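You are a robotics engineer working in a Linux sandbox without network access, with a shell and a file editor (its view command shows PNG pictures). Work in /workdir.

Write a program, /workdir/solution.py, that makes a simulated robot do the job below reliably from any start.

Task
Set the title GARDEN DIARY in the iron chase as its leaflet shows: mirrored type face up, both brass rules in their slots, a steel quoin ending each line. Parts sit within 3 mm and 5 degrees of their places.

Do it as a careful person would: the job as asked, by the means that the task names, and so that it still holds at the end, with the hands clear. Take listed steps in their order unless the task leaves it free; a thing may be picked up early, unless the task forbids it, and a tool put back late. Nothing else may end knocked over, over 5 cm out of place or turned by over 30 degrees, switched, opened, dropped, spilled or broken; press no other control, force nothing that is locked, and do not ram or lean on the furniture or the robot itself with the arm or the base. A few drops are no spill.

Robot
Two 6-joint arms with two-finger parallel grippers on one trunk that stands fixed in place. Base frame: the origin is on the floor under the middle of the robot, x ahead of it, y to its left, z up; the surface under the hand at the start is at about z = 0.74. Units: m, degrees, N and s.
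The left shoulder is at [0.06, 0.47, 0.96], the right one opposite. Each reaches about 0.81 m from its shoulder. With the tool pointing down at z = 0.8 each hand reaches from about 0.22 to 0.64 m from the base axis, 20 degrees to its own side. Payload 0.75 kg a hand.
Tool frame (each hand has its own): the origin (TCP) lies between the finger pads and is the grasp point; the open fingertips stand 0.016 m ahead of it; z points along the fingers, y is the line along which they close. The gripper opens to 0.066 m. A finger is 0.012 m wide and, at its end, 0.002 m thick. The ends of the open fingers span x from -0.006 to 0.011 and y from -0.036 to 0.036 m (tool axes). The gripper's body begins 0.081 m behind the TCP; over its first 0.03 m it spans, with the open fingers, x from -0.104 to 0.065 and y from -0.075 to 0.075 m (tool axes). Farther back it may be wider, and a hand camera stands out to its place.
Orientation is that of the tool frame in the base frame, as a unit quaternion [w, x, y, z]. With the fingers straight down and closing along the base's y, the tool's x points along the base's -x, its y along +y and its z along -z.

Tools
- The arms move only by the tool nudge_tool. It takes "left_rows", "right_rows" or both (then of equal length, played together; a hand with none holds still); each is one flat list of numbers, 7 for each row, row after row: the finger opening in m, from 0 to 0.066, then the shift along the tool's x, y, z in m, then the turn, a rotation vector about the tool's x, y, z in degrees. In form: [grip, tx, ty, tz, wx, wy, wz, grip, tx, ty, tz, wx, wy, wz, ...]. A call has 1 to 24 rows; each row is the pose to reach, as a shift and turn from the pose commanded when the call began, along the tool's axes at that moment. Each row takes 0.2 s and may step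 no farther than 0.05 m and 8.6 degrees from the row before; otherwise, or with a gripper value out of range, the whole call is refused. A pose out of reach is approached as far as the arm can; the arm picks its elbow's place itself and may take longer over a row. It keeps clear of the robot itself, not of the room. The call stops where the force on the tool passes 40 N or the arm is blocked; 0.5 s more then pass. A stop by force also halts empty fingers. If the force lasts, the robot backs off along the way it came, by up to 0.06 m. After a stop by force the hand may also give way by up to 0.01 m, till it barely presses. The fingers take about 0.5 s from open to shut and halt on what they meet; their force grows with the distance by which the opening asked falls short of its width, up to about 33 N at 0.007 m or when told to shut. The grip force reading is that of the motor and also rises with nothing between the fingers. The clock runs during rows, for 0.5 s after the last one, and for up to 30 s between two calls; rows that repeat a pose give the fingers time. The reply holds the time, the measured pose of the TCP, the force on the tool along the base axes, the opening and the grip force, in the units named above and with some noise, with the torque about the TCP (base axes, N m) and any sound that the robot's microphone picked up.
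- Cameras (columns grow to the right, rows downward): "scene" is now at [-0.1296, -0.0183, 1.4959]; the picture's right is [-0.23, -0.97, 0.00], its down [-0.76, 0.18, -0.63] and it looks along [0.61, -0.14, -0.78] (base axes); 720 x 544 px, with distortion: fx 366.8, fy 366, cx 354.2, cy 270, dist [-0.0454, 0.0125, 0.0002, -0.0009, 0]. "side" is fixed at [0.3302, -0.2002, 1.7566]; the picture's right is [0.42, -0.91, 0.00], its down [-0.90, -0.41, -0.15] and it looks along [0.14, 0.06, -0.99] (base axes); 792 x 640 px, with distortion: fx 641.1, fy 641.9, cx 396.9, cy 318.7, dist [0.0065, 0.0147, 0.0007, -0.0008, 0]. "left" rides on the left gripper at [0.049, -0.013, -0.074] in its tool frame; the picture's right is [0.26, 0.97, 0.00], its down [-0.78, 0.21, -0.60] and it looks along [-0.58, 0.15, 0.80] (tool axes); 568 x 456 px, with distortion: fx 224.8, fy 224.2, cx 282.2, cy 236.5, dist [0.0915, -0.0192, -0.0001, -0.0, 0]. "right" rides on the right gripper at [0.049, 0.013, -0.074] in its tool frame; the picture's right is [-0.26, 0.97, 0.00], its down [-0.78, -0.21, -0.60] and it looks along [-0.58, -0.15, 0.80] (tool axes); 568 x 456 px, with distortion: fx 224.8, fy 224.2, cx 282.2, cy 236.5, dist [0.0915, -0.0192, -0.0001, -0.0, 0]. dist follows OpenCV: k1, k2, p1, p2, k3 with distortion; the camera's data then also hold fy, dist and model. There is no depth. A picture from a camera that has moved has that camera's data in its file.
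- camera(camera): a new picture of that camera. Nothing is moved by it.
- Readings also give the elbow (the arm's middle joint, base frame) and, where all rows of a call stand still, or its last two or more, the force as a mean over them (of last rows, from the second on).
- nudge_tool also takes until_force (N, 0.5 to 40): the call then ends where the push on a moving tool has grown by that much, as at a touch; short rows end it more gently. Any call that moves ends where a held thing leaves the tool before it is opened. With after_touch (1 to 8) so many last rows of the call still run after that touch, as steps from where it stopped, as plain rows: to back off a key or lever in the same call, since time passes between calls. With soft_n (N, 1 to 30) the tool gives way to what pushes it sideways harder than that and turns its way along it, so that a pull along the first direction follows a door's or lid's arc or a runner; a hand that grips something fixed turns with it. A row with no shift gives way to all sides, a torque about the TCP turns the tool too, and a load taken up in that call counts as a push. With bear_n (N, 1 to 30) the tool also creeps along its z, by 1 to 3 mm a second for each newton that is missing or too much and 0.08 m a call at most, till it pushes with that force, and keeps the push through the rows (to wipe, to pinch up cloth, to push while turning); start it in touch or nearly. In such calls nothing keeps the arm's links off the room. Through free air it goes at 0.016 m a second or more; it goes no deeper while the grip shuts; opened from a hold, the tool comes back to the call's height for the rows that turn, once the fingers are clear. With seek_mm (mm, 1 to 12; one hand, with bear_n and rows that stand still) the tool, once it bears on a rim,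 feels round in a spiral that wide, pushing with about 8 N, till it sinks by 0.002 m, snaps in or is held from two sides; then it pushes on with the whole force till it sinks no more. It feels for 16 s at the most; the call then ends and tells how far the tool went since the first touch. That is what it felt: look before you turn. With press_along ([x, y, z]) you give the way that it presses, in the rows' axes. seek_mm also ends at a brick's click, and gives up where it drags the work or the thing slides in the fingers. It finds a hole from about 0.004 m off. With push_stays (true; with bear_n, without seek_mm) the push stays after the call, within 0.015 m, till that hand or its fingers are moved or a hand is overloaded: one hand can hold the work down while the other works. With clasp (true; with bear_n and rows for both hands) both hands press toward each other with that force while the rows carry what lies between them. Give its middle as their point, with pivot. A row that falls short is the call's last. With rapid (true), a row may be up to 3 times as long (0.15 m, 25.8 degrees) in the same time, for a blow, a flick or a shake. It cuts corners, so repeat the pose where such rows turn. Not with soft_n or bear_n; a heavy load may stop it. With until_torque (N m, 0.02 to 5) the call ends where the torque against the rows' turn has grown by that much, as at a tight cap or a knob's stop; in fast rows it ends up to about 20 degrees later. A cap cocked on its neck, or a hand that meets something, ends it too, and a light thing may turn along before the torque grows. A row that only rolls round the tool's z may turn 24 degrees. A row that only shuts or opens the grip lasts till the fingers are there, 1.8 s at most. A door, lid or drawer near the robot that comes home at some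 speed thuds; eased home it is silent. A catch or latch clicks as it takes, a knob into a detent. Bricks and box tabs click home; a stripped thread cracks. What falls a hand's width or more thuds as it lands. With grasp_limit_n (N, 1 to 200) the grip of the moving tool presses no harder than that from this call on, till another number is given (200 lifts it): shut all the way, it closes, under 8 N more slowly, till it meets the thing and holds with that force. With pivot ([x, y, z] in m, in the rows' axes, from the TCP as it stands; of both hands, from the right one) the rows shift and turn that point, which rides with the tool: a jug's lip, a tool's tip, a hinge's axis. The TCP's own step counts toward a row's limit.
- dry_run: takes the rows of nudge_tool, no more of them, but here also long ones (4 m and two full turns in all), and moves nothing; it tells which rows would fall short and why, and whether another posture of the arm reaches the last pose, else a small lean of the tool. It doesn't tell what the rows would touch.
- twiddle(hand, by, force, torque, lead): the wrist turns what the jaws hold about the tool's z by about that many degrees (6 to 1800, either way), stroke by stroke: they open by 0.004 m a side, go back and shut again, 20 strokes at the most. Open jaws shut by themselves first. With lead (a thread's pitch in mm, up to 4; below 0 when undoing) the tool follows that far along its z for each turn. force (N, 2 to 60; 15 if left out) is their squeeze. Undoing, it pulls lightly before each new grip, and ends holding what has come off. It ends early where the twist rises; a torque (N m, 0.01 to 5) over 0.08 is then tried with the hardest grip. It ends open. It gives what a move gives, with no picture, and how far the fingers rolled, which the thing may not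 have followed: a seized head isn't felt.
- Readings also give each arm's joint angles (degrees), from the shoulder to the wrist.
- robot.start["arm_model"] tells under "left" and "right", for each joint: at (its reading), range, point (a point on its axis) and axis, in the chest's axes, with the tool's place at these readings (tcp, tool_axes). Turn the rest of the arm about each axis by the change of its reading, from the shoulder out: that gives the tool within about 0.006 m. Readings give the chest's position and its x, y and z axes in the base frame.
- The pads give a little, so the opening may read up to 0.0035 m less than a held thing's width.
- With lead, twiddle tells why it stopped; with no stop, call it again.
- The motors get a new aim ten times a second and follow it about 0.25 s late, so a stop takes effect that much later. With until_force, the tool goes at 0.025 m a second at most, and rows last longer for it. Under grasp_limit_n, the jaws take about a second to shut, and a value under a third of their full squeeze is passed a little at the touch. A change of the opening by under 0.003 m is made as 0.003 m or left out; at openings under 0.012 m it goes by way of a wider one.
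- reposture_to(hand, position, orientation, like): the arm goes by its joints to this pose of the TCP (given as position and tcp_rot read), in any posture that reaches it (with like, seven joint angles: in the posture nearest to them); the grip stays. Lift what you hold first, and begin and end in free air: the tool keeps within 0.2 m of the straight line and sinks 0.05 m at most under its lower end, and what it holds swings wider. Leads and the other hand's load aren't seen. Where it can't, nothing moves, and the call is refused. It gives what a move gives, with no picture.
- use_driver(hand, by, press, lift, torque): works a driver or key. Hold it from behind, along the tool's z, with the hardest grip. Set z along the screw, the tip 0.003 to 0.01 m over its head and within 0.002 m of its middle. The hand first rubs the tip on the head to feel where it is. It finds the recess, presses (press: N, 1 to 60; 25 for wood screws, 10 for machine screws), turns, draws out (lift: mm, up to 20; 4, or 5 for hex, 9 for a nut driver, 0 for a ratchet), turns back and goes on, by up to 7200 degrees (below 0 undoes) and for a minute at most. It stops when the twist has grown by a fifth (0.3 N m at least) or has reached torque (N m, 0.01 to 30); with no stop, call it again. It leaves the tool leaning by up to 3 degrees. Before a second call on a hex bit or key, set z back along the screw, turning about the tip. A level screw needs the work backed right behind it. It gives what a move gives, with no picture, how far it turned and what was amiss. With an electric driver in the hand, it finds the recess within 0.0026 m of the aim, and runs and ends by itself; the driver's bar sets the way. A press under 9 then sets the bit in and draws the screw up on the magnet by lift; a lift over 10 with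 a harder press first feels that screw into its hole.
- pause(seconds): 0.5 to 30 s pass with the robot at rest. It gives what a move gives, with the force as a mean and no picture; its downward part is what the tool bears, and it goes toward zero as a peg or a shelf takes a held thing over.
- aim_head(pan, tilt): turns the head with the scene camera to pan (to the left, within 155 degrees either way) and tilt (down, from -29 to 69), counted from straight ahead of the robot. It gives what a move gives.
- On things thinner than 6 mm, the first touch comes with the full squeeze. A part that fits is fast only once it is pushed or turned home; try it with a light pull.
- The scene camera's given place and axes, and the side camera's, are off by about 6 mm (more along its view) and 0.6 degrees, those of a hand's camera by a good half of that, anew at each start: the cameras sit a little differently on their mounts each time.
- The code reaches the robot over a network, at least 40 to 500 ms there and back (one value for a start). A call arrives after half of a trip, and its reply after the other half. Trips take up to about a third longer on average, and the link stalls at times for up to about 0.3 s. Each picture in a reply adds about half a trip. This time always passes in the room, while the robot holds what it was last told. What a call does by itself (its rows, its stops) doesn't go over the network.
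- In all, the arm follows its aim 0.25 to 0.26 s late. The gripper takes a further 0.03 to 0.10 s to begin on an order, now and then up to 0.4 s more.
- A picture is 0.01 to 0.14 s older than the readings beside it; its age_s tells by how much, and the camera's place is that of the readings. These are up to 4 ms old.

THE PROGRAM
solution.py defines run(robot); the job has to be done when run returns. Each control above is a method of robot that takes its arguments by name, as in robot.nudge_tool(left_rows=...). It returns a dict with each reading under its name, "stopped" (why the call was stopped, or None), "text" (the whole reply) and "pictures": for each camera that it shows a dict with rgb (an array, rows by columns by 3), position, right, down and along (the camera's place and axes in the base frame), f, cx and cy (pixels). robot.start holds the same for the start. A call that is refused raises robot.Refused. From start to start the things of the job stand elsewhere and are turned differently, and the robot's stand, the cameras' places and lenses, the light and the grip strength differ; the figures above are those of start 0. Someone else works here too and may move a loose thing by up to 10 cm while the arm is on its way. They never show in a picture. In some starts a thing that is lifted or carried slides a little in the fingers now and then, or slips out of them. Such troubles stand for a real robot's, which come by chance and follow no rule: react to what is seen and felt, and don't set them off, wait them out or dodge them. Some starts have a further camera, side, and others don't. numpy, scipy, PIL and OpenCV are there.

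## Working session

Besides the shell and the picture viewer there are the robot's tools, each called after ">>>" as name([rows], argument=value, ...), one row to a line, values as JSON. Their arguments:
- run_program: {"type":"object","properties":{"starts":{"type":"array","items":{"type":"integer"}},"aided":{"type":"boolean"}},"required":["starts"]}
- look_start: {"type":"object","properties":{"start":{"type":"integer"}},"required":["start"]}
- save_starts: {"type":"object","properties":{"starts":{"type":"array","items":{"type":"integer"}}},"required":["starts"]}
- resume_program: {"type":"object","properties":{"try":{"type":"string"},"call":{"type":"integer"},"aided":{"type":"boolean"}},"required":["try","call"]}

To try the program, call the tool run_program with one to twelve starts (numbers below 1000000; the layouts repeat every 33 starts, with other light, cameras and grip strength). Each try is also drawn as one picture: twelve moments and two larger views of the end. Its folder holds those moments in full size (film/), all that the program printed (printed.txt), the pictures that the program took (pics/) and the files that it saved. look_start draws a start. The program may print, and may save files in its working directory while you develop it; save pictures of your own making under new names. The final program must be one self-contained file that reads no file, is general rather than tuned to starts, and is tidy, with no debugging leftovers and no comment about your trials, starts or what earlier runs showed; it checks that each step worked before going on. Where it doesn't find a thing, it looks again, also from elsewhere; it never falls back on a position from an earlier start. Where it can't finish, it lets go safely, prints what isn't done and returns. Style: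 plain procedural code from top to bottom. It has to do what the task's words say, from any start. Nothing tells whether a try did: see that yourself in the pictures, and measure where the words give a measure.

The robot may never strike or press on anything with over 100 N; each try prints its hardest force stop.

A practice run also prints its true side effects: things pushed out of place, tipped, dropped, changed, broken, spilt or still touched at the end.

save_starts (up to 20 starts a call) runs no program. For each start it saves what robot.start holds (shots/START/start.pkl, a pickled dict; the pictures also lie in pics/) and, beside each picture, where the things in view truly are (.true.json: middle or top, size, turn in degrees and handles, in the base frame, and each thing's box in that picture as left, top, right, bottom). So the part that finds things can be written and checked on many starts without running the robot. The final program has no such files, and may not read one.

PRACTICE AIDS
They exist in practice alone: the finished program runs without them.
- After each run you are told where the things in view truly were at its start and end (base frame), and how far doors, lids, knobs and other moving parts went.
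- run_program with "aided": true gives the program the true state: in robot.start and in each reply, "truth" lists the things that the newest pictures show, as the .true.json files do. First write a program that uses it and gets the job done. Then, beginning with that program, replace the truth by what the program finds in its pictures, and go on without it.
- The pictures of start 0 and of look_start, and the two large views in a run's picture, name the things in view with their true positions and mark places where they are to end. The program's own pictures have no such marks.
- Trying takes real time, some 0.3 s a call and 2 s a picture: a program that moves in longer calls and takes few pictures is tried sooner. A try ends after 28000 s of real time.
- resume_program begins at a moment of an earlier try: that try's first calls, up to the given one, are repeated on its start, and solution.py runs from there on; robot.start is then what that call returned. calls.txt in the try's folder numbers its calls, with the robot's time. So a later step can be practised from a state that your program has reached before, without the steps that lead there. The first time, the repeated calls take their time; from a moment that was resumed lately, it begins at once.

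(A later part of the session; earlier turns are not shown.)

View /workdir/tmp/a.png

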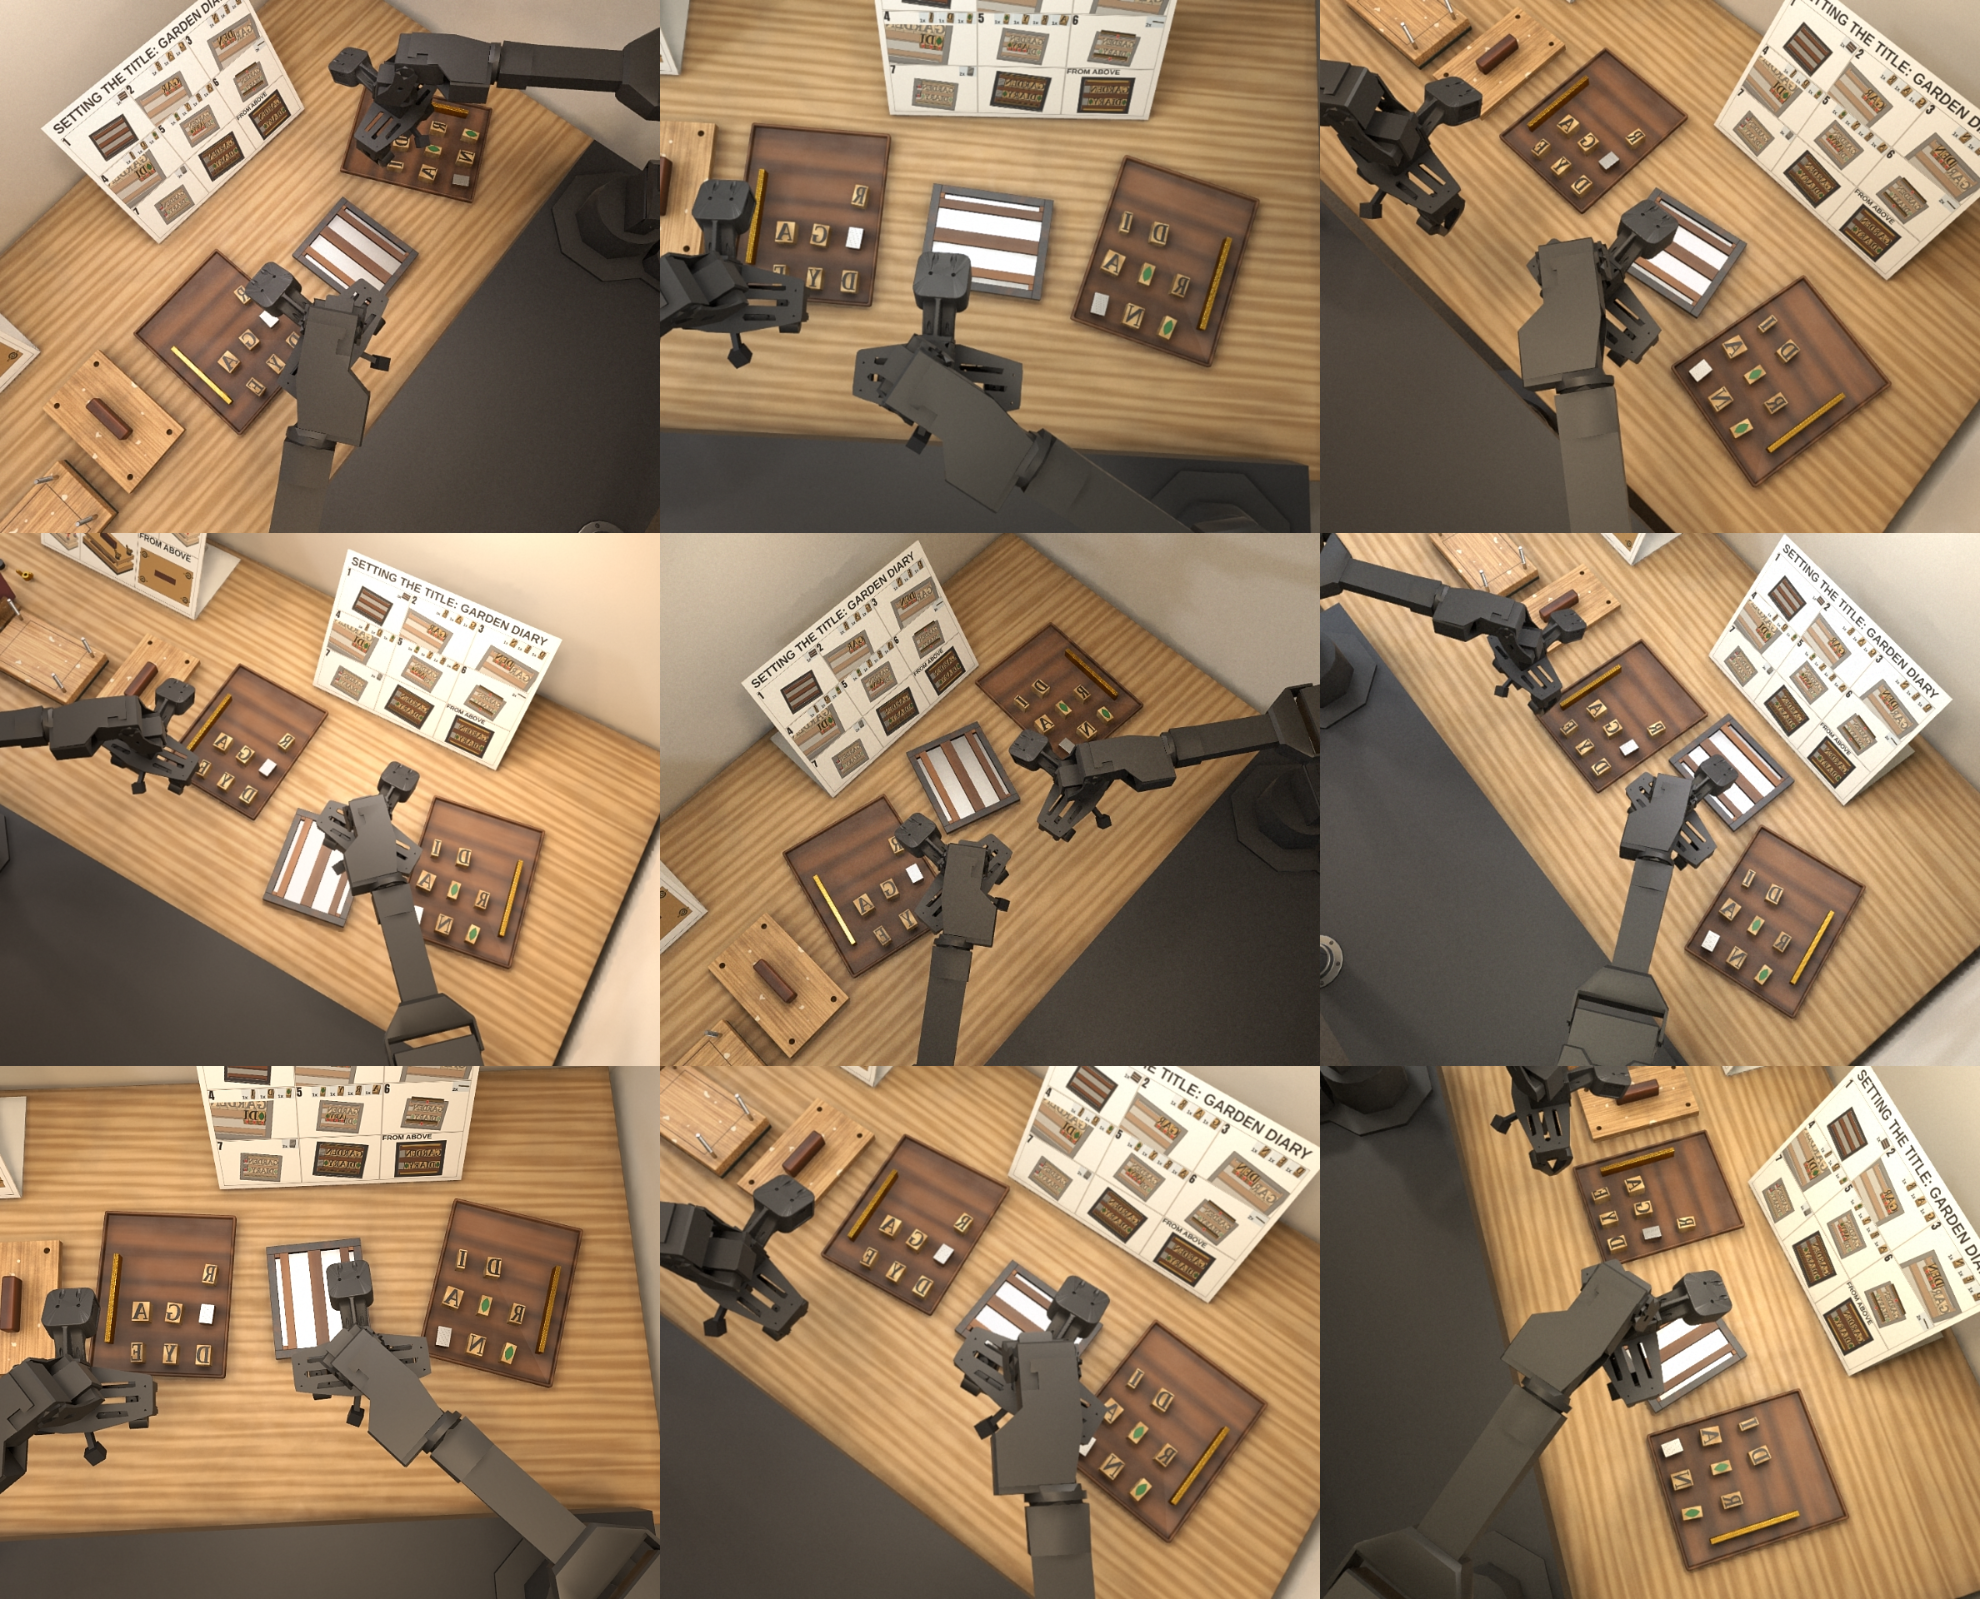

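View /workdir/runs/002_start1/pics/000_side.png

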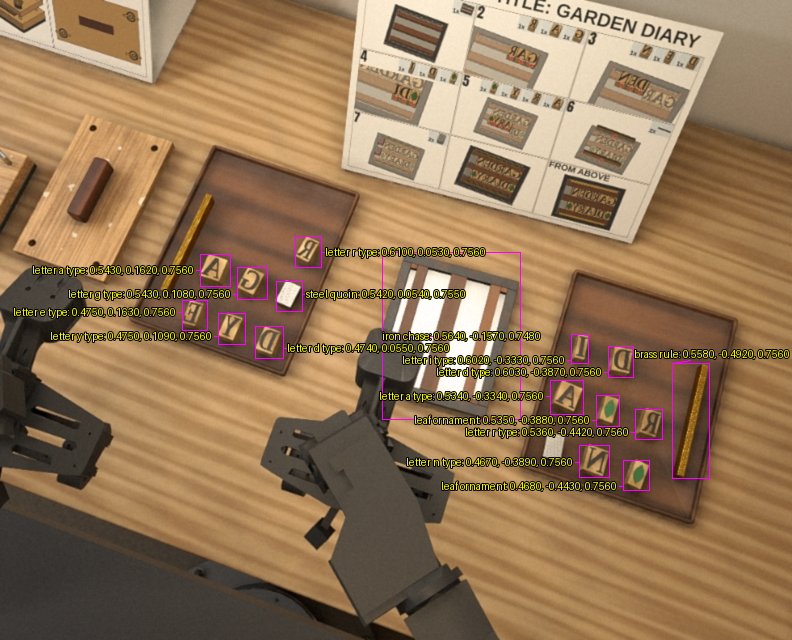

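>>> save_starts(starts=[20,21,22,23,24,25,26,27,28,29,30,31,32])

```text
shots/20: start.pkl, pics/000_scene.true.json, pics/000_right.true.json, pics/000_left.true.json, pics/000_side.true.json
shots/21: start.pkl, pics/000_scene.true.json, pics/000_right.true.json, pics/000_left.true.json, pics/000_side.true.json
shots/22: start.pkl, pics/000_scene.true.json, pics/000_right.true.json, pics/000_left.true.json, pics/000_side.true.json
shots/23: start.pkl, pics/000_scene.true.json, pics/000_right.true.json, pics/000_left.true.json, pics/000_side.true.json
shots/24: start.pkl, pics/000_scene.true.json, pics/000_right.true.json, pics/000_left.true.json, pics/000_side.true.json
shots/25: start.pkl, pics/000_scene.true.json, pics/000_right.true.json, pics/000_left.true.json, pics/000_side.true.json
shots/26: start.pkl, pics/000_scene.true.json, pics/000_right.true.json, pics/000_left.true.json, pics/000_side.true.json
shots/27: start.pkl, pics/000_scene.true.json, pics/000_right.true.json, pics/000_left.true.json, pics/000_side.true.json
shots/28: start.pkl, pics/000_scene.true.json, pics/000_right.true.json, pics/000_left.true.json, pics/000_side.true.json
shots/29: start.pkl, pics/000_scene.true.json, pics/000_right.true.json, pics/000_left.true.json, pics/000_side.true.json
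shots/30: start.pkl, pics/000_scene.true.json, pics/000_right.true.json, pics/000_left.true.json, pics/000_side.true.json
shots/31: start.pkl, pics/000_scene.true.json, pics/000_right.true.json, pics/000_left.true.json, pics/000_side.true.json
shots/32: start.pkl, pics/000_scene.true.json, pics/000_right.true.json, pics/000_left.true.json, pics/000_side.true.json
```

```bash
cd /workdir; cat > tmp/layouts.py <<'E'
import json,glob,pickle,numpy as np
import cv2
img=np.full((5*330,7*300,3),255,np.uint8)
for s in range(33):
    T={}
    for f in glob.glob(f'/workdir/shots/{s}/pics/*.true.json'):
        for t in json.load(open(f))['things']:
            T[(t['name'],tuple(t['centre']))]=t
    d=pickle.load(open(f'/workdir/shots/{s}/start.pkl','rb'))
    c=[t for t in T.values() if t['name']=='iron chase'][0]
    L=np.array([.06,.47]);R=np.array([.06,-.47])
    cc=np.array(c['centre'][:2])
    lp=[t for t in T.values() if t['name']!='iron chase' and t['centre'][1]>cc[1]]
    rp=[t for t in T.values() if t['name']!='iron chase' and t['centre'][1]<cc[1]]
    dl=[np.linalg.norm(np.array(t['centre'][:2])-L) for t in lp]
    dr=[np.linalg.norm(np.array(t['centre'][:2])-R) for t in rp]
    print(s,len(T),c['centre'][:2],c['yaw'],'dR %.3f dL %.3f'%(np.linalg.norm(cc-R),np.linalg.norm(cc-L)),'left parts %.3f-%.3f'%(min(dl),max(dl)),'right parts %.3f-%.3f'%(min(dr),max(dr)),'yawL',np.median([t['yaw'] for t in lp]),'yawR',np.median([t['yaw'] for t in rp]),'z',c['foot_top_z'],list(d['pictures']), d['arm_model']['left']['point'][1])
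E
python3 tmp/layouts.py
```

```text
0 16 [0.527, -0.156] -9.0 dR 0.563 dL 0.781 left parts 0.533-0.707 right parts 0.288-0.456 yawL -94.0 yawR -105.5 z [0.74, 0.756] ['scene', 'right', 'left', 'side'] [0.06, 0.47, 0.0]
1 16 [0.564, -0.157] 4.0 dR 0.593 dL 0.804 left parts 0.516-0.690 right parts 0.409-0.559 yawL -91.0 yawR -90.5 z [0.74, 0.756] ['scene', 'right', 'left', 'side'] [0.06, 0.47, 0.0]
2 16 [0.523, -0.114] -90.0 dR 0.584 dL 0.745 left parts 0.536-0.708 right parts 0.444-0.599 yawL -90.0 yawR -91.5 z [0.74, 0.756] ['scene', 'right', 'left', 'side'] [0.06, 0.47, 0.0]
3 16 [0.652, -0.099] -7.0 dR 0.699 dL 0.821 left parts 0.463-0.636 right parts 0.420-0.593 yawL -90.0 yawR -115.5 z [0.74, 0.756] ['scene', 'right', 'left', 'side'] [0.06, 0.47, 0.0]
4 16 [0.503, -0.157] -1.0 dR 0.542 dL 0.768 left parts 0.450-0.623 right parts 0.326-0.493 yawL -95.0 yawR -101.5 z [0.74, 0.756] ['scene', 'right', 'left', 'side'] [0.06, 0.47, 0.0]
5 16 [0.521, -0.163] -91.0 dR 0.554 dL 0.783 left parts 0.473-0.629 right parts 0.279-0.423 yawL -71.0 yawR -84.0 z [0.74, 0.756] ['scene', 'right', 'left', 'side'] [0.06, 0.47, 0.0]
6 16 [0.533, -0.087] -91.0 dR 0.609 dL 0.731 left parts 0.435-0.608 right parts 0.401-0.562 yawL -87.0 yawR -94.5 z [0.74, 0.756] ['scene', 'right', 'left', 'side'] [0.06, 0.47, 0.0]
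7 16 [0.489, -0.098] -96.0 dR 0.568 dL 0.712 left parts 0.479-0.648 right parts 0.317-0.490 yawL -100.0 yawR -108.0 z [0.74, 0.756] ['scene', 'right', 'left', 'side'] [0.06, 0.47, 0.0]
8 16 [0.399, -0.153] -179.0 dR 0.464 dL 0.709 left parts 0.445-0.618 right parts 0.293-0.423 yawL -92.0 yawR -66.5 z [0.74, 0.756] ['scene', 'right', 'left', 'side'] [0.06, 0.47, 0.0]
9 16 [0.482, -0.147] -95.0 dR 0.531 dL 0.748 left parts 0.464-0.637 right parts 0.303-0.473 yawL -92.0 yawR -108.0 z [0.74, 0.756] ['scene', 'right', 'left', 'side'] [0.06, 0.47, 0.0]
10 16 [0.529, -0.101] -82.0 dR 0.597 dL 0.739 left parts 0.517-0.688 right parts 0.330-0.503 yawL -92.0 yawR -104.5 z [0.74, 0.756] ['scene', 'right', 'left', 'side'] [0.06, 0.47, 0.0]
11 16 [0.386, -0.103] -169.0 dR 0.491 dL 0.659 left parts 0.470-0.643 right parts 0.355-0.502 yawL -92.0 yawR -81.0 z [0.74, 0.756] ['scene', 'right', 'left', 'side'] [0.06, 0.47, 0.0]
12 16 [0.579, -0.147] 160.0 dR 0.611 dL 0.806 left parts 0.495-0.663 right parts 0.398-0.556 yawL -104.0 yawR -96.0 z [0.74, 0.756] ['scene', 'right', 'left', 'side'] [0.06, 0.47, 0.0]
13 16 [0.588, -0.143] 92.0 dR 0.621 dL 0.809 left parts 0.478-0.651 right parts 0.302-0.437 yawL -91.0 yawR -72.5 z [0.74, 0.756] ['scene', 'right', 'left', 'side'] [0.06, 0.47, 0.0]
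14 16 [0.533, -0.137] -177.0 dR 0.578 dL 0.770 left parts 0.499-0.673 right parts 0.365-0.534 yawL -95.0 yawR -109.0 z [0.74, 0.756] ['scene', 'right', 'left', 'side'] [0.06, 0.47, 0.0]
15 16 [0.514, -0.145] -92.0 dR 0.558 dL 0.764 left parts 0.509-0.682 right parts 0.339-0.499 yawL -84.0 yawR -95.5 z [0.74, 0.756] ['scene', 'right', 'left', 'side'] [0.06, 0.47, 0.0]
16 16 [0.457, -0.159] -165.0 dR 0.504 dL 0.744 left parts 0.460-0.634 right parts 0.335-0.490 yawL -89.0 yawR -91.5 z [0.74, 0.756] ['scene', 'right', 'left', 'side'] [0.06, 0.47, 0.0]
17 16 [0.466, -0.162] -91.0 dR 0.510 dL 0.751 left parts 0.501-0.674 right parts 0.303-0.436 yawL -86.0 yawR -72.5 z [0.74, 0.756] ['scene', 'right', 'left', 'side'] [0.06, 0.47, 0.0]
18 16 [0.507, -0.101] 9.0 dR 0.580 dL 0.725 left parts 0.542-0.713 right parts 0.337-0.500 yawL -95.0 yawR -88.5 z [0.74, 0.756] ['scene', 'right', 'left', 'side'] [0.06, 0.47, 0.0]
19 16 [0.522, -0.103] -90.0 dR 0.590 dL 0.736 left parts 0.465-0.639 right parts 0.411-0.549 yawL -88.0 yawR -78.0 z [0.74, 0.756] ['scene', 'right', 'left', 'side'] [0.06, 0.47, 0.0]
20 16 [0.439, -0.113] 0.0 dR 0.521 dL 0.695 left parts 0.528-0.700 right parts 0.448-0.618 yawL -95.0 yawR -105.0 z [0.74, 0.756] ['scene', 'right', 'left', 'side'] [0.06, 0.47, 0.0]
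21 16 [0.516, -0.145] -93.0 dR 0.560 dL 0.766 left parts 0.440-0.610 right parts 0.379-0.537 yawL -106.0 yawR -97.5 z [0.74, 0.756] ['scene', 'right', 'left', 'side'] [0.06, 0.47, 0.0]
22 16 [0.625, -0.153] 101.0 dR 0.648 dL 0.841 left parts 0.501-0.670 right parts 0.412-0.569 yawL -78.0 yawR -94.0 z [0.74, 0.756] ['scene', 'right', 'left', 'side'] [0.06, 0.47, 0.0]
23 16 [0.488, -0.154] -172.0 dR 0.532 dL 0.757 left parts 0.478-0.651 right parts 0.378-0.516 yawL -85.0 yawR -80.5 z [0.74, 0.756] ['scene', 'right', 'left', 'side'] [0.06, 0.47, 0.0]
24 16 [0.514, -0.158] -96.0 dR 0.551 dL 0.775 left parts 0.485-0.657 right parts 0.352-0.497 yawL -84.0 yawR -88.0 z [0.74, 0.756] ['scene', 'right', 'left', 'side'] [0.06, 0.47, 0.0]
25 16 [0.585, -0.084] -3.0 dR 0.652 dL 0.763 left parts 0.475-0.640 right parts 0.435-0.595 yawL -71.0 yawR -88.5 z [0.74, 0.756] ['scene', 'right', 'left', 'side'] [0.06, 0.47, 0.0]
26 16 [0.461, -0.144] -94.0 dR 0.517 dL 0.733 left parts 0.509-0.680 right parts 0.334-0.504 yawL -85.0 yawR -107.0 z [0.74, 0.756] ['scene', 'right', 'left', 'side'] [0.06, 0.47, 0.0]
27 16 [0.49, -0.142] -12.0 dR 0.541 dL 0.748 left parts 0.473-0.648 right parts 0.409-0.570 yawL -94.0 yawR -95.0 z [0.74, 0.756] ['scene', 'right', 'left', 'side'] [0.06, 0.47, 0.0]
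28 16 [0.552, -0.149] 102.0 dR 0.587 dL 0.791 left parts 0.515-0.688 right parts 0.387-0.550 yawL -90.0 yawR -102.5 z [0.74, 0.756] ['scene', 'right', 'left', 'side'] [0.06, 0.47, 0.0]
29 16 [0.464, -0.147] 11.0 dR 0.517 dL 0.737 left parts 0.405-0.579 right parts 0.341-0.497 yawL -98.0 yawR -90.5 z [0.74, 0.756] ['scene', 'right', 'left', 'side'] [0.06, 0.47, 0.0]
30 16 [0.504, -0.097] 15.0 dR 0.580 dL 0.720 left parts 0.433-0.607 right parts 0.393-0.528 yawL -94.0 yawR -70.5 z [0.74, 0.756] ['scene', 'right', 'left', 'side'] [0.06, 0.47, 0.0]
31 16 [0.507, -0.153] 93.0 dR 0.548 dL 0.767 left parts 0.468-0.642 right parts 0.367-0.515 yawL -98.0 yawR -92.5 z [0.74, 0.756] ['scene', 'right', 'left', 'side'] [0.06, 0.47, 0.0]
32 16 [0.573, -0.158] 17.0 dR 0.600 dL 0.811 left parts 0.527-0.699 right parts 0.443-0.607 yawL -87.0 yawR -102.5 z [0.74, 0.756] ['scene', 'right', 'left', 'side'] [0.06, 0.47, 0.0]
```

```bash
cd /workdir; cat > solution.py <<'E'
import numpy as np, time, pickle
from scipy.spatial.transform import Rotation as Rot
from PIL import Image

def quat(q): return Rot.from_quat([q[1],q[2],q[3],q[0]]).as_matrix()
DOWN=np.diag([-1.,1.,-1.])
def Rz(a): return Rot.from_euler('z',a,degrees=True).as_matrix()
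def Ry(a): return Rot.from_euler('y',a,degrees=True).as_matrix()

def run(robot):
    st=robot.start
    cmd={h:[np.array(st[h+'_position']),quat(st[h+'_tcp_rot'])] for h in('left','right')}
    def move(h,p,R,g=0.066):
        p0,R0=cmd[h]
        d=R0.T@(np.array(p)-p0); w=Rot.from_matrix(R0.T@R).as_rotvec(degrees=True)
        n=int(max(np.linalg.norm(d)/0.04,np.linalg.norm(w)/8))+1
        rows=[]
        for i in range(1,n+1): rows+=[g,*(d*i/n),*(w*i/n)]
        t=time.time()
        r=robot.nudge_tool(**{h+'_rows':[float(x) for x in rows]})
        cmd[h]=[np.array(p),R]
        print('move',h,p,'real',time.time()-t,list(r['pictures']),[k for k in r])
        print(r['text'])
        return r
    def shot(c,n):
        t=time.time()
        r=robot.camera(camera=c)
        print('cam real',time.time()-t, r['t'] if 't' in r else None, list(r))
        Image.fromarray(r['pictures'][c]['rgb']).save(f'x_{n}.png')
        return r
    print(st['truth'] if 'truth' in st else None)
    move('right',[0.55,-0.2,0.95],Ry(-20)@DOWN)
    print(shot('right',0)['text'])
    move('right',[0.66,-0.22,0.90],Ry(-20)@DOWN)
    shot('right',1)
    move('right',[0.70,-0.26,0.85],Ry(-25)@DOWN)
    shot('right',2)
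    move('right',[0.55,-0.2,0.95],Ry(-20)@DOWN)
    move('right',[0.50,-0.16,0.85],DOWN)
    shot('right',3)
    move('right',[0.50,-0.16,0.80],DOWN)
    shot('right',4)
    r=robot.aim_head(pan=-10,tilt=45)
    print(r['text'],list(r['pictures']))
    r=robot.pause(seconds=1)
    print(r['text'],list(r['pictures']))
    r=robot.dry_run(right_rows=[0.066,-0.3,0,0,0,0,0])
    print(r)
E
```

```text
(no output)
```

>>> run_program(starts=[9], aided=true)

```text
start 9: the program ran to its end; ended at 14 s after 14 calls; force stops 0; side effects: none; picture: runs/004_start9/film.png
truly, at the start (base frame, m): iron chase middle [0.482, -0.147, 0.748], turned -95.0 degrees; letter g type middle [0.477, 0.11, 0.756], turned -97.0 degrees; letter a type middle [0.456, -0.345, 0.756], turned -112.0 degrees; letter r type middle [0.543, 0.054, 0.756], turned -99.0 degrees; letter d type middle [0.506, -0.416, 0.756], turned -101.0 degrees; letter e type middle [0.411, 0.167, 0.756], turned -88.0 degrees; letter n type middle [0.376, -0.378, 0.756], turned -108.0 degrees; leaf ornament middle [0.36, -0.429, 0.756], turned -113.0 degrees; letter d type middle [0.407, 0.059, 0.756], turned -92.0 degrees; letter i type middle [0.521, -0.364, 0.756], turned -102.0 degrees; letter a type middle [0.479, 0.164, 0.756], turned -90.0 degrees; letter r type middle [0.426, -0.449, 0.756], turned -108.0 degrees; letter y type middle [0.409, 0.113, 0.756], turned -92.0 degrees; leaf ornament middle [0.441, -0.397, 0.756], turned -108.0 degrees; brass rule middle [0.432, -0.503, 0.756], turned -16.0 degrees; steel quoin middle [0.475, 0.056, 0.755], turned -96.0 degrees
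truly, at the end (base frame, m): iron chase middle [0.482, -0.147, 0.748], turned -95.0 degrees; letter g type middle [0.477, 0.11, 0.756], turned -97.0 degrees; letter a type middle [0.456, -0.345, 0.756], turned -112.0 degrees; letter r type middle [0.543, 0.054, 0.756], turned -99.0 degrees; letter d type middle [0.506, -0.416, 0.756], turned -101.0 degrees; letter e type middle [0.411, 0.167, 0.756], turned -88.0 degrees; letter n type middle [0.376, -0.378, 0.756], turned -108.0 degrees; leaf ornament middle [0.36, -0.429, 0.756], turned -113.0 degrees; letter d type middle [0.407, 0.059, 0.756], turned -92.0 degrees; letter i type middle [0.521, -0.364, 0.756], turned -102.0 degrees; letter a type middle [0.479, 0.164, 0.756], turned -90.0 degrees; letter r type middle [0.426, -0.449, 0.756], turned -108.0 degrees; letter y type middle [0.409, 0.113, 0.756], turned -92.0 degrees; leaf ornament middle [0.441, -0.397, 0.756], turned -108.0 degrees; brass rule middle [0.432, -0.503, 0.756], turned -16.0 degrees; steel quoin middle [0.475, 0.056, 0.755], turned -96.0 degrees
row 1: joint 2 at its end (1 is at the shoulder); short by 0.225 m and 0.0 degrees; no clear posture reaches the last pose from here)', 'truth': [{'name': 'iron chase', 'centre': [0.482, -0.147, 0.748], 'size': [0.192, 0.16, 0.016], 'yaw': -95.0, 'tilt': 0, 'foot_top_z': [0.74, 0.756]}, {'name': 'letter g type', 'centre': [0.477, 0.11, 0.756], 'size': [0.024, 0.032, 0.023], 'yaw': -97.0, 'tilt': 0, 'foot_top_z': [0.744, 0.767]}, {'name': 'letter a type', 'centre': [0.456, -0.345, 0.756], 'size': [0.028, 0.032, 0.023], 'yaw': -112.0, 'tilt': 0, 'foot_top_z': [0.744, 0.767]}, {'name': 'letter r type', 'centre': [0.543, 0.054, 0.756], 'size': [0.02, 0.032, 0.023], 'yaw': -99.0, 'tilt': 0, 'foot_top_z':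 [0.744, 0.767]}, {'name': 'letter d type', 'centre': [0.506, -0.416, 0.756], 'size': [0.023, 0.032, 0.023], 'yaw': -101.0, 'tilt': 0, 'foot_top_z': [0.744, 0.767]}, {'name': 'letter e type', 'centre': [0.411, 0.167, 0.756], 'size': [0.018, 0.032, 0.023], 'yaw': -88.0, 'tilt': 0, 'foot_top_z': [0.744, 0.767]}, {'name': 'letter n type', 'centre': [0.376, -0.378, 0.756], 'size': [0.026, 0.032, 0.023], 'yaw': -108.0, 'tilt': 0, 'foot_top_z': [0.744, 0.767]}, {'name': 'leaf ornament', 'centre': [0.36, -0.429, 0.756], 'size': [0.017, 0.032, 0.023], 'yaw': -113.0, 'tilt': 0, 'foot_top_z': [0.744, 0.767]}, {'name': 'letter d type', 'centre': [0.407, 0.059, 0.756], 'size': [0.023, 0.032, 0.023], 'yaw': -92.0, 'tilt': 0, 'foot_top_z': [0.744, 0.767]}, {'name': 'letter i type', 'centre': [0.521, -0.364, 0.756], 'size': [0.013, 0.032, 0.023], 'yaw': -102.0, 'tilt': 0, 'foot_top_z': [0.744, 0.767]}, {'name': 'letter a type', 'centre': [0.479, 0.164, 0.756], 'size': [0.028, 0.032, 0.023], 'yaw': -90.0, 'tilt': 0, 'foot_top_z': [0.744, 0.767]}, {'name': 'letter r type', 'centre': [0.426, -0.449, 0.756], 'size': [0.02, 0.032, 0.023], 'yaw': -108.0, 'tilt': 0, 'foot_top_z': [0.744, 0.767]}, {'name': 'letter y type', 'centre': [0.409, 0.113, 0.756], 'size': [0.022, 0.032, 0.023], 'yaw': -92.0, 'tilt': 0, 'foot_top_z': [0.744, 0.767]}, {'name': 'leaf ornament', 'centre': [0.441, -0.397, 0.756], 'size': [0.017, 0.032, 0.023], 'yaw': -108.0, 'tilt': 0, 'foot_top_z': [0.744, 0.767]}, {'name': 'brass rule', 'centre': [0.432, -0.503, 0.756], 'size': [0.15, 0.008, 0.023], 'yaw': -16.0, 'tilt': 0, 'foot_top_z': [0.744, 0.767]}, {'name': 'steel quoin', 'centre': [0.475, 0.056, 0.755], 'size': [0.022, 0.032, 0.021], 'yaw': -96.0, 'tilt': 0, 'foot_top_z': [0.744, 0.765]}], 'pictures': {}}
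```

```bash
cd /workdir/runs/004_start9; ls . pics film; cat calls.txt | cut -c1-200; tail -n +2 printed.txt | cut -c1-420 | head -120
```

```text
.:
calls.txt
film
film.png
pics
printed.txt
solution.py
x_0.png
x_1.png
x_2.png
x_3.png
x_4.png

film:
00_0s.png
01_0s.png
02_6s.png
03_6s.png
04_6s.png
05_6s.png
06_12s.png
07_12s.png
08_12s.png
09_12s.png
10_14s.png
11_14s.png

pics:
000_left.json
000_left.png
000_right.json
000_right.png
000_scene.json
000_scene.png
000_side.json
000_side.png
002_right.json
002_right.png
004_right.json
004_right.png
007_right.json
007_right.png
010_right.json
010_right.png
012_right.json
012_right.png
1 2.4 s nudge_tool
2 2.6 s camera
3 4.2 s nudge_tool
4 4.4 s camera
5 5.6 s nudge_tool
6 5.7 s camera
7 7.6 s nudge_tool
8 8.8 s nudge_tool
9 9.0 s camera
10 10.2 s nudge_tool
11 10.5 s camera
12 11.8 s aim_head
13 13.5 s pause
14 13.6 s dry_run
move right [0.55, -0.2, 0.95] real 1.12353515625 [] ['stopped', 'text', 't', 'left_position', 'left_tcp_rot', 'left_force', 'left_wrist_torque', 'left_finger_gap', 'left_gripper_force', 'left_joint angles', 'left_elbow', 'right_position', 'right_tcp_rot', 'right_force', 'right_wrist_torque', 'right_finger_gap', 'right_gripper_force', 'right_joint angles', 'right_elbow', "right joints allow a turn about the tool's z o
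t: 2.4
left_position: [0.3385, 0.0989, 1.0401]
left_tcp_rot: [-0.005, 0.002, 1.0, 0.006]
left_force: [3.1, -3.9, 2.3]
left_wrist_torque: [0.13, 0.05, -0.02]
left_finger_gap: 0.0661
left_gripper_force: 0.0
left_joint angles: [53.1, 22.2, 0.0, 63.2, 0.1, 95.6, 52.9]
left_elbow: [0.1611, 0.3352, 1.2151]
right_position: [0.5441, -0.2014, 0.9481]
right_tcp_rot: [0.166, 0.003, 0.986, -0.001]
right_force: [-6.6, -5.0, -1.1]
right_wrist_torque: [-0.03, 0.15, -0.08]
right_finger_gap: 0.0661
right_gripper_force: 0.0
right_joint angles: [32.7, 30.2, 0.0, 69.8, -11.3, 64.3, 36.5]
right_elbow: [0.23, -0.361, 1.1889]
right joints allow a turn about the tool's z of: [140.0, -210.0]
chest position: [-0.0001, 0.0001, 0.9599]
chest axes: [[1.0, 0.0, 0.0], [0.0, 1.0, 0.0], [0.0, 0.0, 1.0]]
head pan, tilt: [-9.5, 49.7]
cam real 0.5270323753356934 None ['stopped', 'text', 'taken', 'truth', 'pictures']
taken
move right [0.66, -0.22, 0.9] real 0.810056209564209 [] ['stopped', 'text', 't', 'left_position', 'left_tcp_rot', 'left_force', 'left_wrist_torque', 'left_finger_gap', 'left_gripper_force', 'left_joint angles', 'left_elbow', 'right_position', 'right_tcp_rot', 'right_force', 'right_wrist_torque', 'right_finger_gap', 'right_gripper_force', 'right_joint angles', 'right_elbow', "right joints allow a turn about the tool's
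t: 4.2
left_position: [0.3385, 0.0989, 1.0399]
left_tcp_rot: [-0.005, 0.002, 1.0, 0.006]
left_force: [1.5, -3.0, 1.3]
left_wrist_torque: [0.11, 0.03, -0.02]
left_finger_gap: 0.0661
left_gripper_force: 0.0
left_joint angles: [53.1, 22.2, 0.0, 63.2, 0.1, 95.6, 52.9]
left_elbow: [0.1611, 0.3352, 1.2151]
right_position: [0.6582, -0.2201, 0.8997]
right_tcp_rot: [0.17, 0.001, 0.985, 0.001]
right_force: [-10.8, -4.6, -0.8]
right_wrist_torque: [0.03, -0.12, 0.01]
right_finger_gap: 0.0661
right_gripper_force: 0.0
right_joint angles: [25.1, 59.0, 0.0, 26.4, -8.3, 76.9, 25.9]
right_elbow: [0.3201, -0.3479, 1.0639]
right joints allow a turn about the tool's z of: [150.0, -200.0]
chest position: [-0.0001, 0.0001, 0.9599]
chest axes: [[1.0, 0.0, 0.0], [0.0, 1.0, 0.0], [0.0, 0.0, 1.0]]
head pan, tilt: [-9.5, 49.7]
cam real 0.4962766170501709 None ['stopped', 'text', 'taken', 'truth', 'pictures']
move right [0.7, -0.26, 0.85] real 0.6111955642700195 [] ['stopped', 'text', 't', 'left_position', 'left_tcp_rot', 'left_force', 'left_wrist_torque', 'left_finger_gap', 'left_gripper_force', 'left_joint angles', 'left_elbow', 'right_position', 'right_tcp_rot', 'right_force', 'right_wrist_torque', 'right_finger_gap', 'right_gripper_force', 'right_joint angles', 'right_elbow', "right joints allow a turn about the tool'
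t: 5.6
left_position: [0.3384, 0.099, 1.0399]
left_tcp_rot: [-0.005, 0.002, 1.0, 0.006]
left_force: [2.4, -2.7, 2.2]
left_wrist_torque: [0.13, 0.06, 0.0]
left_finger_gap: 0.0661
left_gripper_force: 0.1
left_joint angles: [53.1, 22.1, 0.0, 63.2, 0.1, 95.6, 52.9]
left_elbow: [0.1609, 0.336, 1.215]
right_position: [0.6981, -0.2628, 0.8479]
right_tcp_rot: [0.205, 0.006, 0.979, 0.004]
right_force: [-12.0, -5.4, 0.0]
right_wrist_torque: [0.02, 0.11, 0.01]
right_finger_gap: 0.0661
right_gripper_force: 0.2
right_joint angles: [20.3, 63.6, 0.0, 28.2, -8.5, 66.1, 22.9]
right_elbow: [0.337, -0.3681, 1.0401]
right joints allow a turn about the tool's z of: [150.0, -190.0]
chest position: [-0.0001, 0.0001, 0.9599]
chest axes: [[1.0, 0.0, 0.0], [0.0, 1.0, 0.0], [0.0, 0.0, 1.0]]
head pan, tilt: [-9.5, 49.7]
cam real 0.6414587497711182 None ['stopped', 'text', 'taken', 'truth', 'pictures']
move right [0.55, -0.2, 0.95] real 0.8606646060943604 [] ['stopped', 'text', 't', 'left_position', 'left_tcp_rot', 'left_force', 'left_wrist_torque', 'left_finger_gap', 'left_gripper_force', 'left_joint angles', 'left_elbow', 'right_position', 'right_tcp_rot', 'right_force', 'right_wrist_torque', 'right_finger_gap', 'right_gripper_force', 'right_joint angles', 'right_elbow', "right joints allow a turn about the tool'
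t: 7.6
left_position: [0.3384, 0.099, 1.0398]
left_tcp_rot: [-0.005, 0.002, 1.0, 0.006]
left_force: [2.3, -3.0, 1.5]
left_wrist_torque: [0.11, 0.05, -0.01]
left_finger_gap: 0.0661
left_gripper_force: 0.1
left_joint angles: [53.1, 22.1, 0.0, 63.3, 0.1, 95.5, 52.9]
left_elbow: [0.1609, 0.336, 1.215]
right_position: [0.5534, -0.1963, 0.9373]
right_tcp_rot: [0.164, -0.001, 0.986, -0.001]
right_force: [8.3, 5.2, 0.2]
right_wrist_torque: [0.16, -0.09, 0.03]
right_finger_gap: 0.0661
right_gripper_force: 0.2
right_joint angles: [32.6, 33.1, 0.0, 67.0, -11.3, 64.4, 35.9]
right_elbow: [0.2401, -0.3549, 1.179]
right joints allow a turn about the tool's z of: [140.0, -210.0]
chest position: [-0.0001, 0.0001, 0.9599]
chest axes: [[1.0, 0.0, 0.0], [0.0, 1.0, 0.0], [0.0, 0.0, 1.0]]
head pan, tilt: [-9.5, 49.7]
move right [0.5, -0.16, 0.85] real 0.6190252304077148 [] ['stopped', 'text', 't', 'left_position', 'left_tcp_rot', 'left_force', 'left_wrist_torque', 'left_finger_gap', 'left_gripper_force', 'left_joint angles', 'left_elbow', 'right_position', 'right_tcp_rot', 'right_force', 'right_wrist_torque', 'right_finger_gap', 'right_gripper_force', 'right_joint angles', 'right_elbow', "right joints allow a turn about the tool'
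t: 8.8
left_position: [0.3384, 0.0991, 1.0398]
left_tcp_rot: [-0.005, 0.002, 1.0, 0.006]
left_force: [2.3, -2.0, 2.2]
left_wrist_torque: [0.13, 0.07, 0.0]
left_finger_gap: 0.0661
left_gripper_force: 0.0
left_joint angles: [53.1, 22.1, 0.0, 63.3, 0.1, 95.5, 52.9]
left_elbow: [0.1609, 0.336, 1.215]
right_position: [0.5001, -0.1598, 0.8496]
right_tcp_rot: [-0.001, -0.001, 1.0, 0.002]
right_force: [-8.1, -6.2, -0.9]
right_wrist_torque: [0.05, -0.16, -0.01]
right_finger_gap: 0.0661
right_gripper_force: 0.0
right_joint angles: [35.1, 43.9, 0.0, 62.6, 0.3, 73.5, 34.9]
right_elbow: [0.265, -0.3259, 1.135]
right joints allow a turn about the tool's z of: [140.0, -210.0]
chest position: [-0.0001, 0.0001, 0.9599]
chest axes: [[1.0, 0.0, 0.0], [0.0, 1.0, 0.0], [0.0, 0.0, 1.0]]
head pan, tilt: [-9.5, 49.7]
cam real 0.5260372161865234 None ['stopped', 'text', 'taken', 'truth', 'pictures']
move right [0.5, -0.16, 0.8] real 0.6045913696289062 [] ['stopped', 'text', 't', 'left_position', 'left_tcp_rot', 'left_force', 'left_wrist_torque', 'left_finger_gap', 'left_gripper_force', 'left_joint angles', 'left_elbow', 'right_position', 'right_tcp_rot', 'right_force', 'right_wrist_torque', 'right_finger_gap', 'right_gripper_force', 'right_joint angles', 'right_elbow', "right joints allow a turn about the tool's
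t: 10.2
left_position: [0.3383, 0.0991, 1.0398]
left_tcp_rot: [-0.005, 0.002, 1.0, 0.006]
left_force: [1.6, -2.4, 1.3]
```

View /workdir/runs/004_start9/film.png

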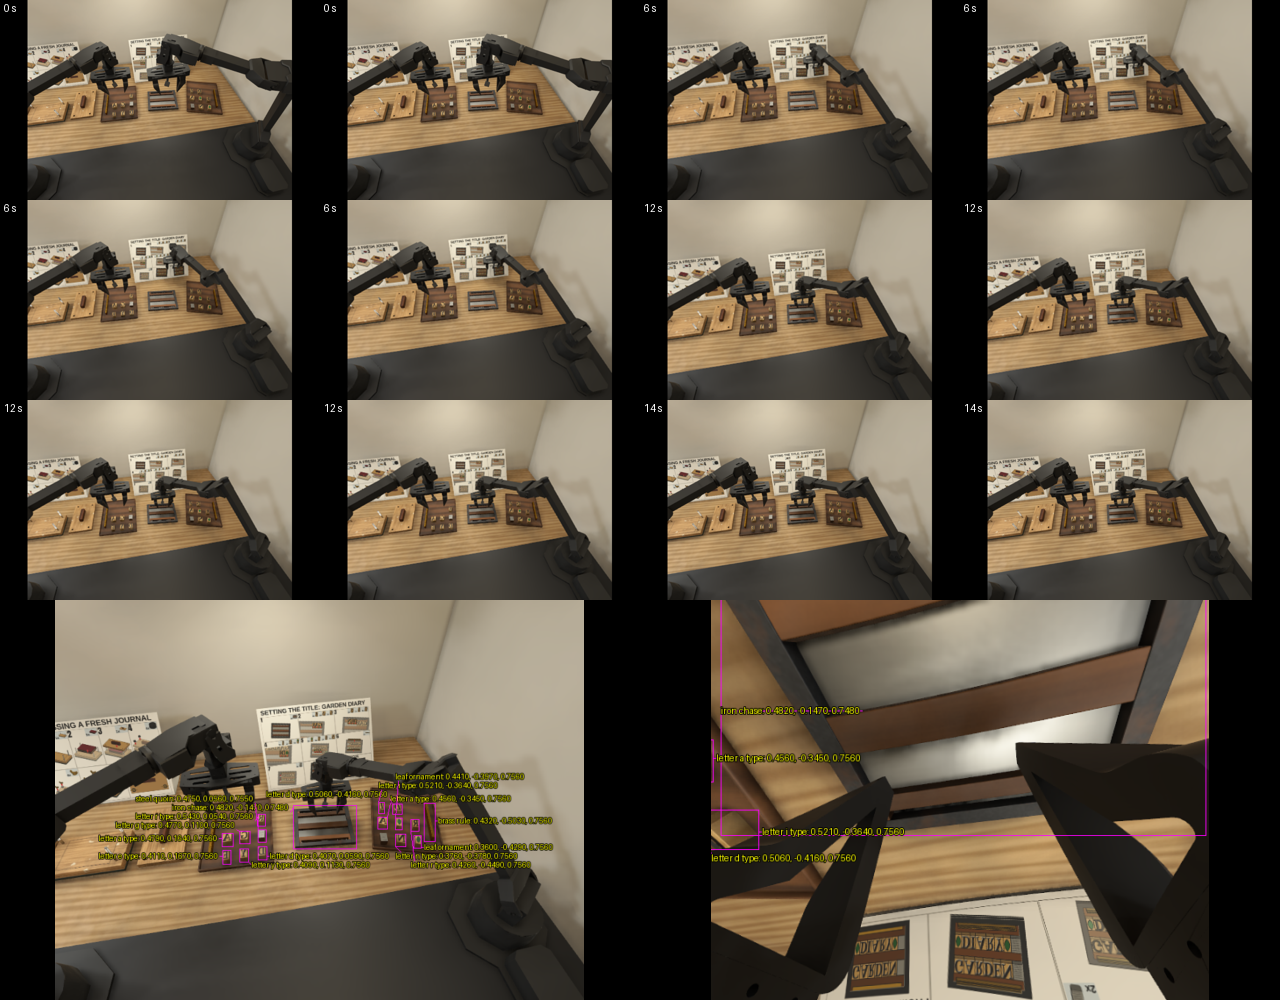

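```bash
cd /workdir; python3 -c "
import cv2, numpy as np
ims=[cv2.imread(f'runs/004_start9/x_{i}.png')[::-1,::-1] for i in range(4)]
ims=[cv2.resize(i,None,fx=1.6,fy=1.6,interpolation=cv2.INTER_CUBIC) for i in ims]
cv2.imwrite('tmp/a.png',np.vstack([np.hstack(ims[:2]),np.hstack(ims[2:])]))
"

```

```text
(no output)
```

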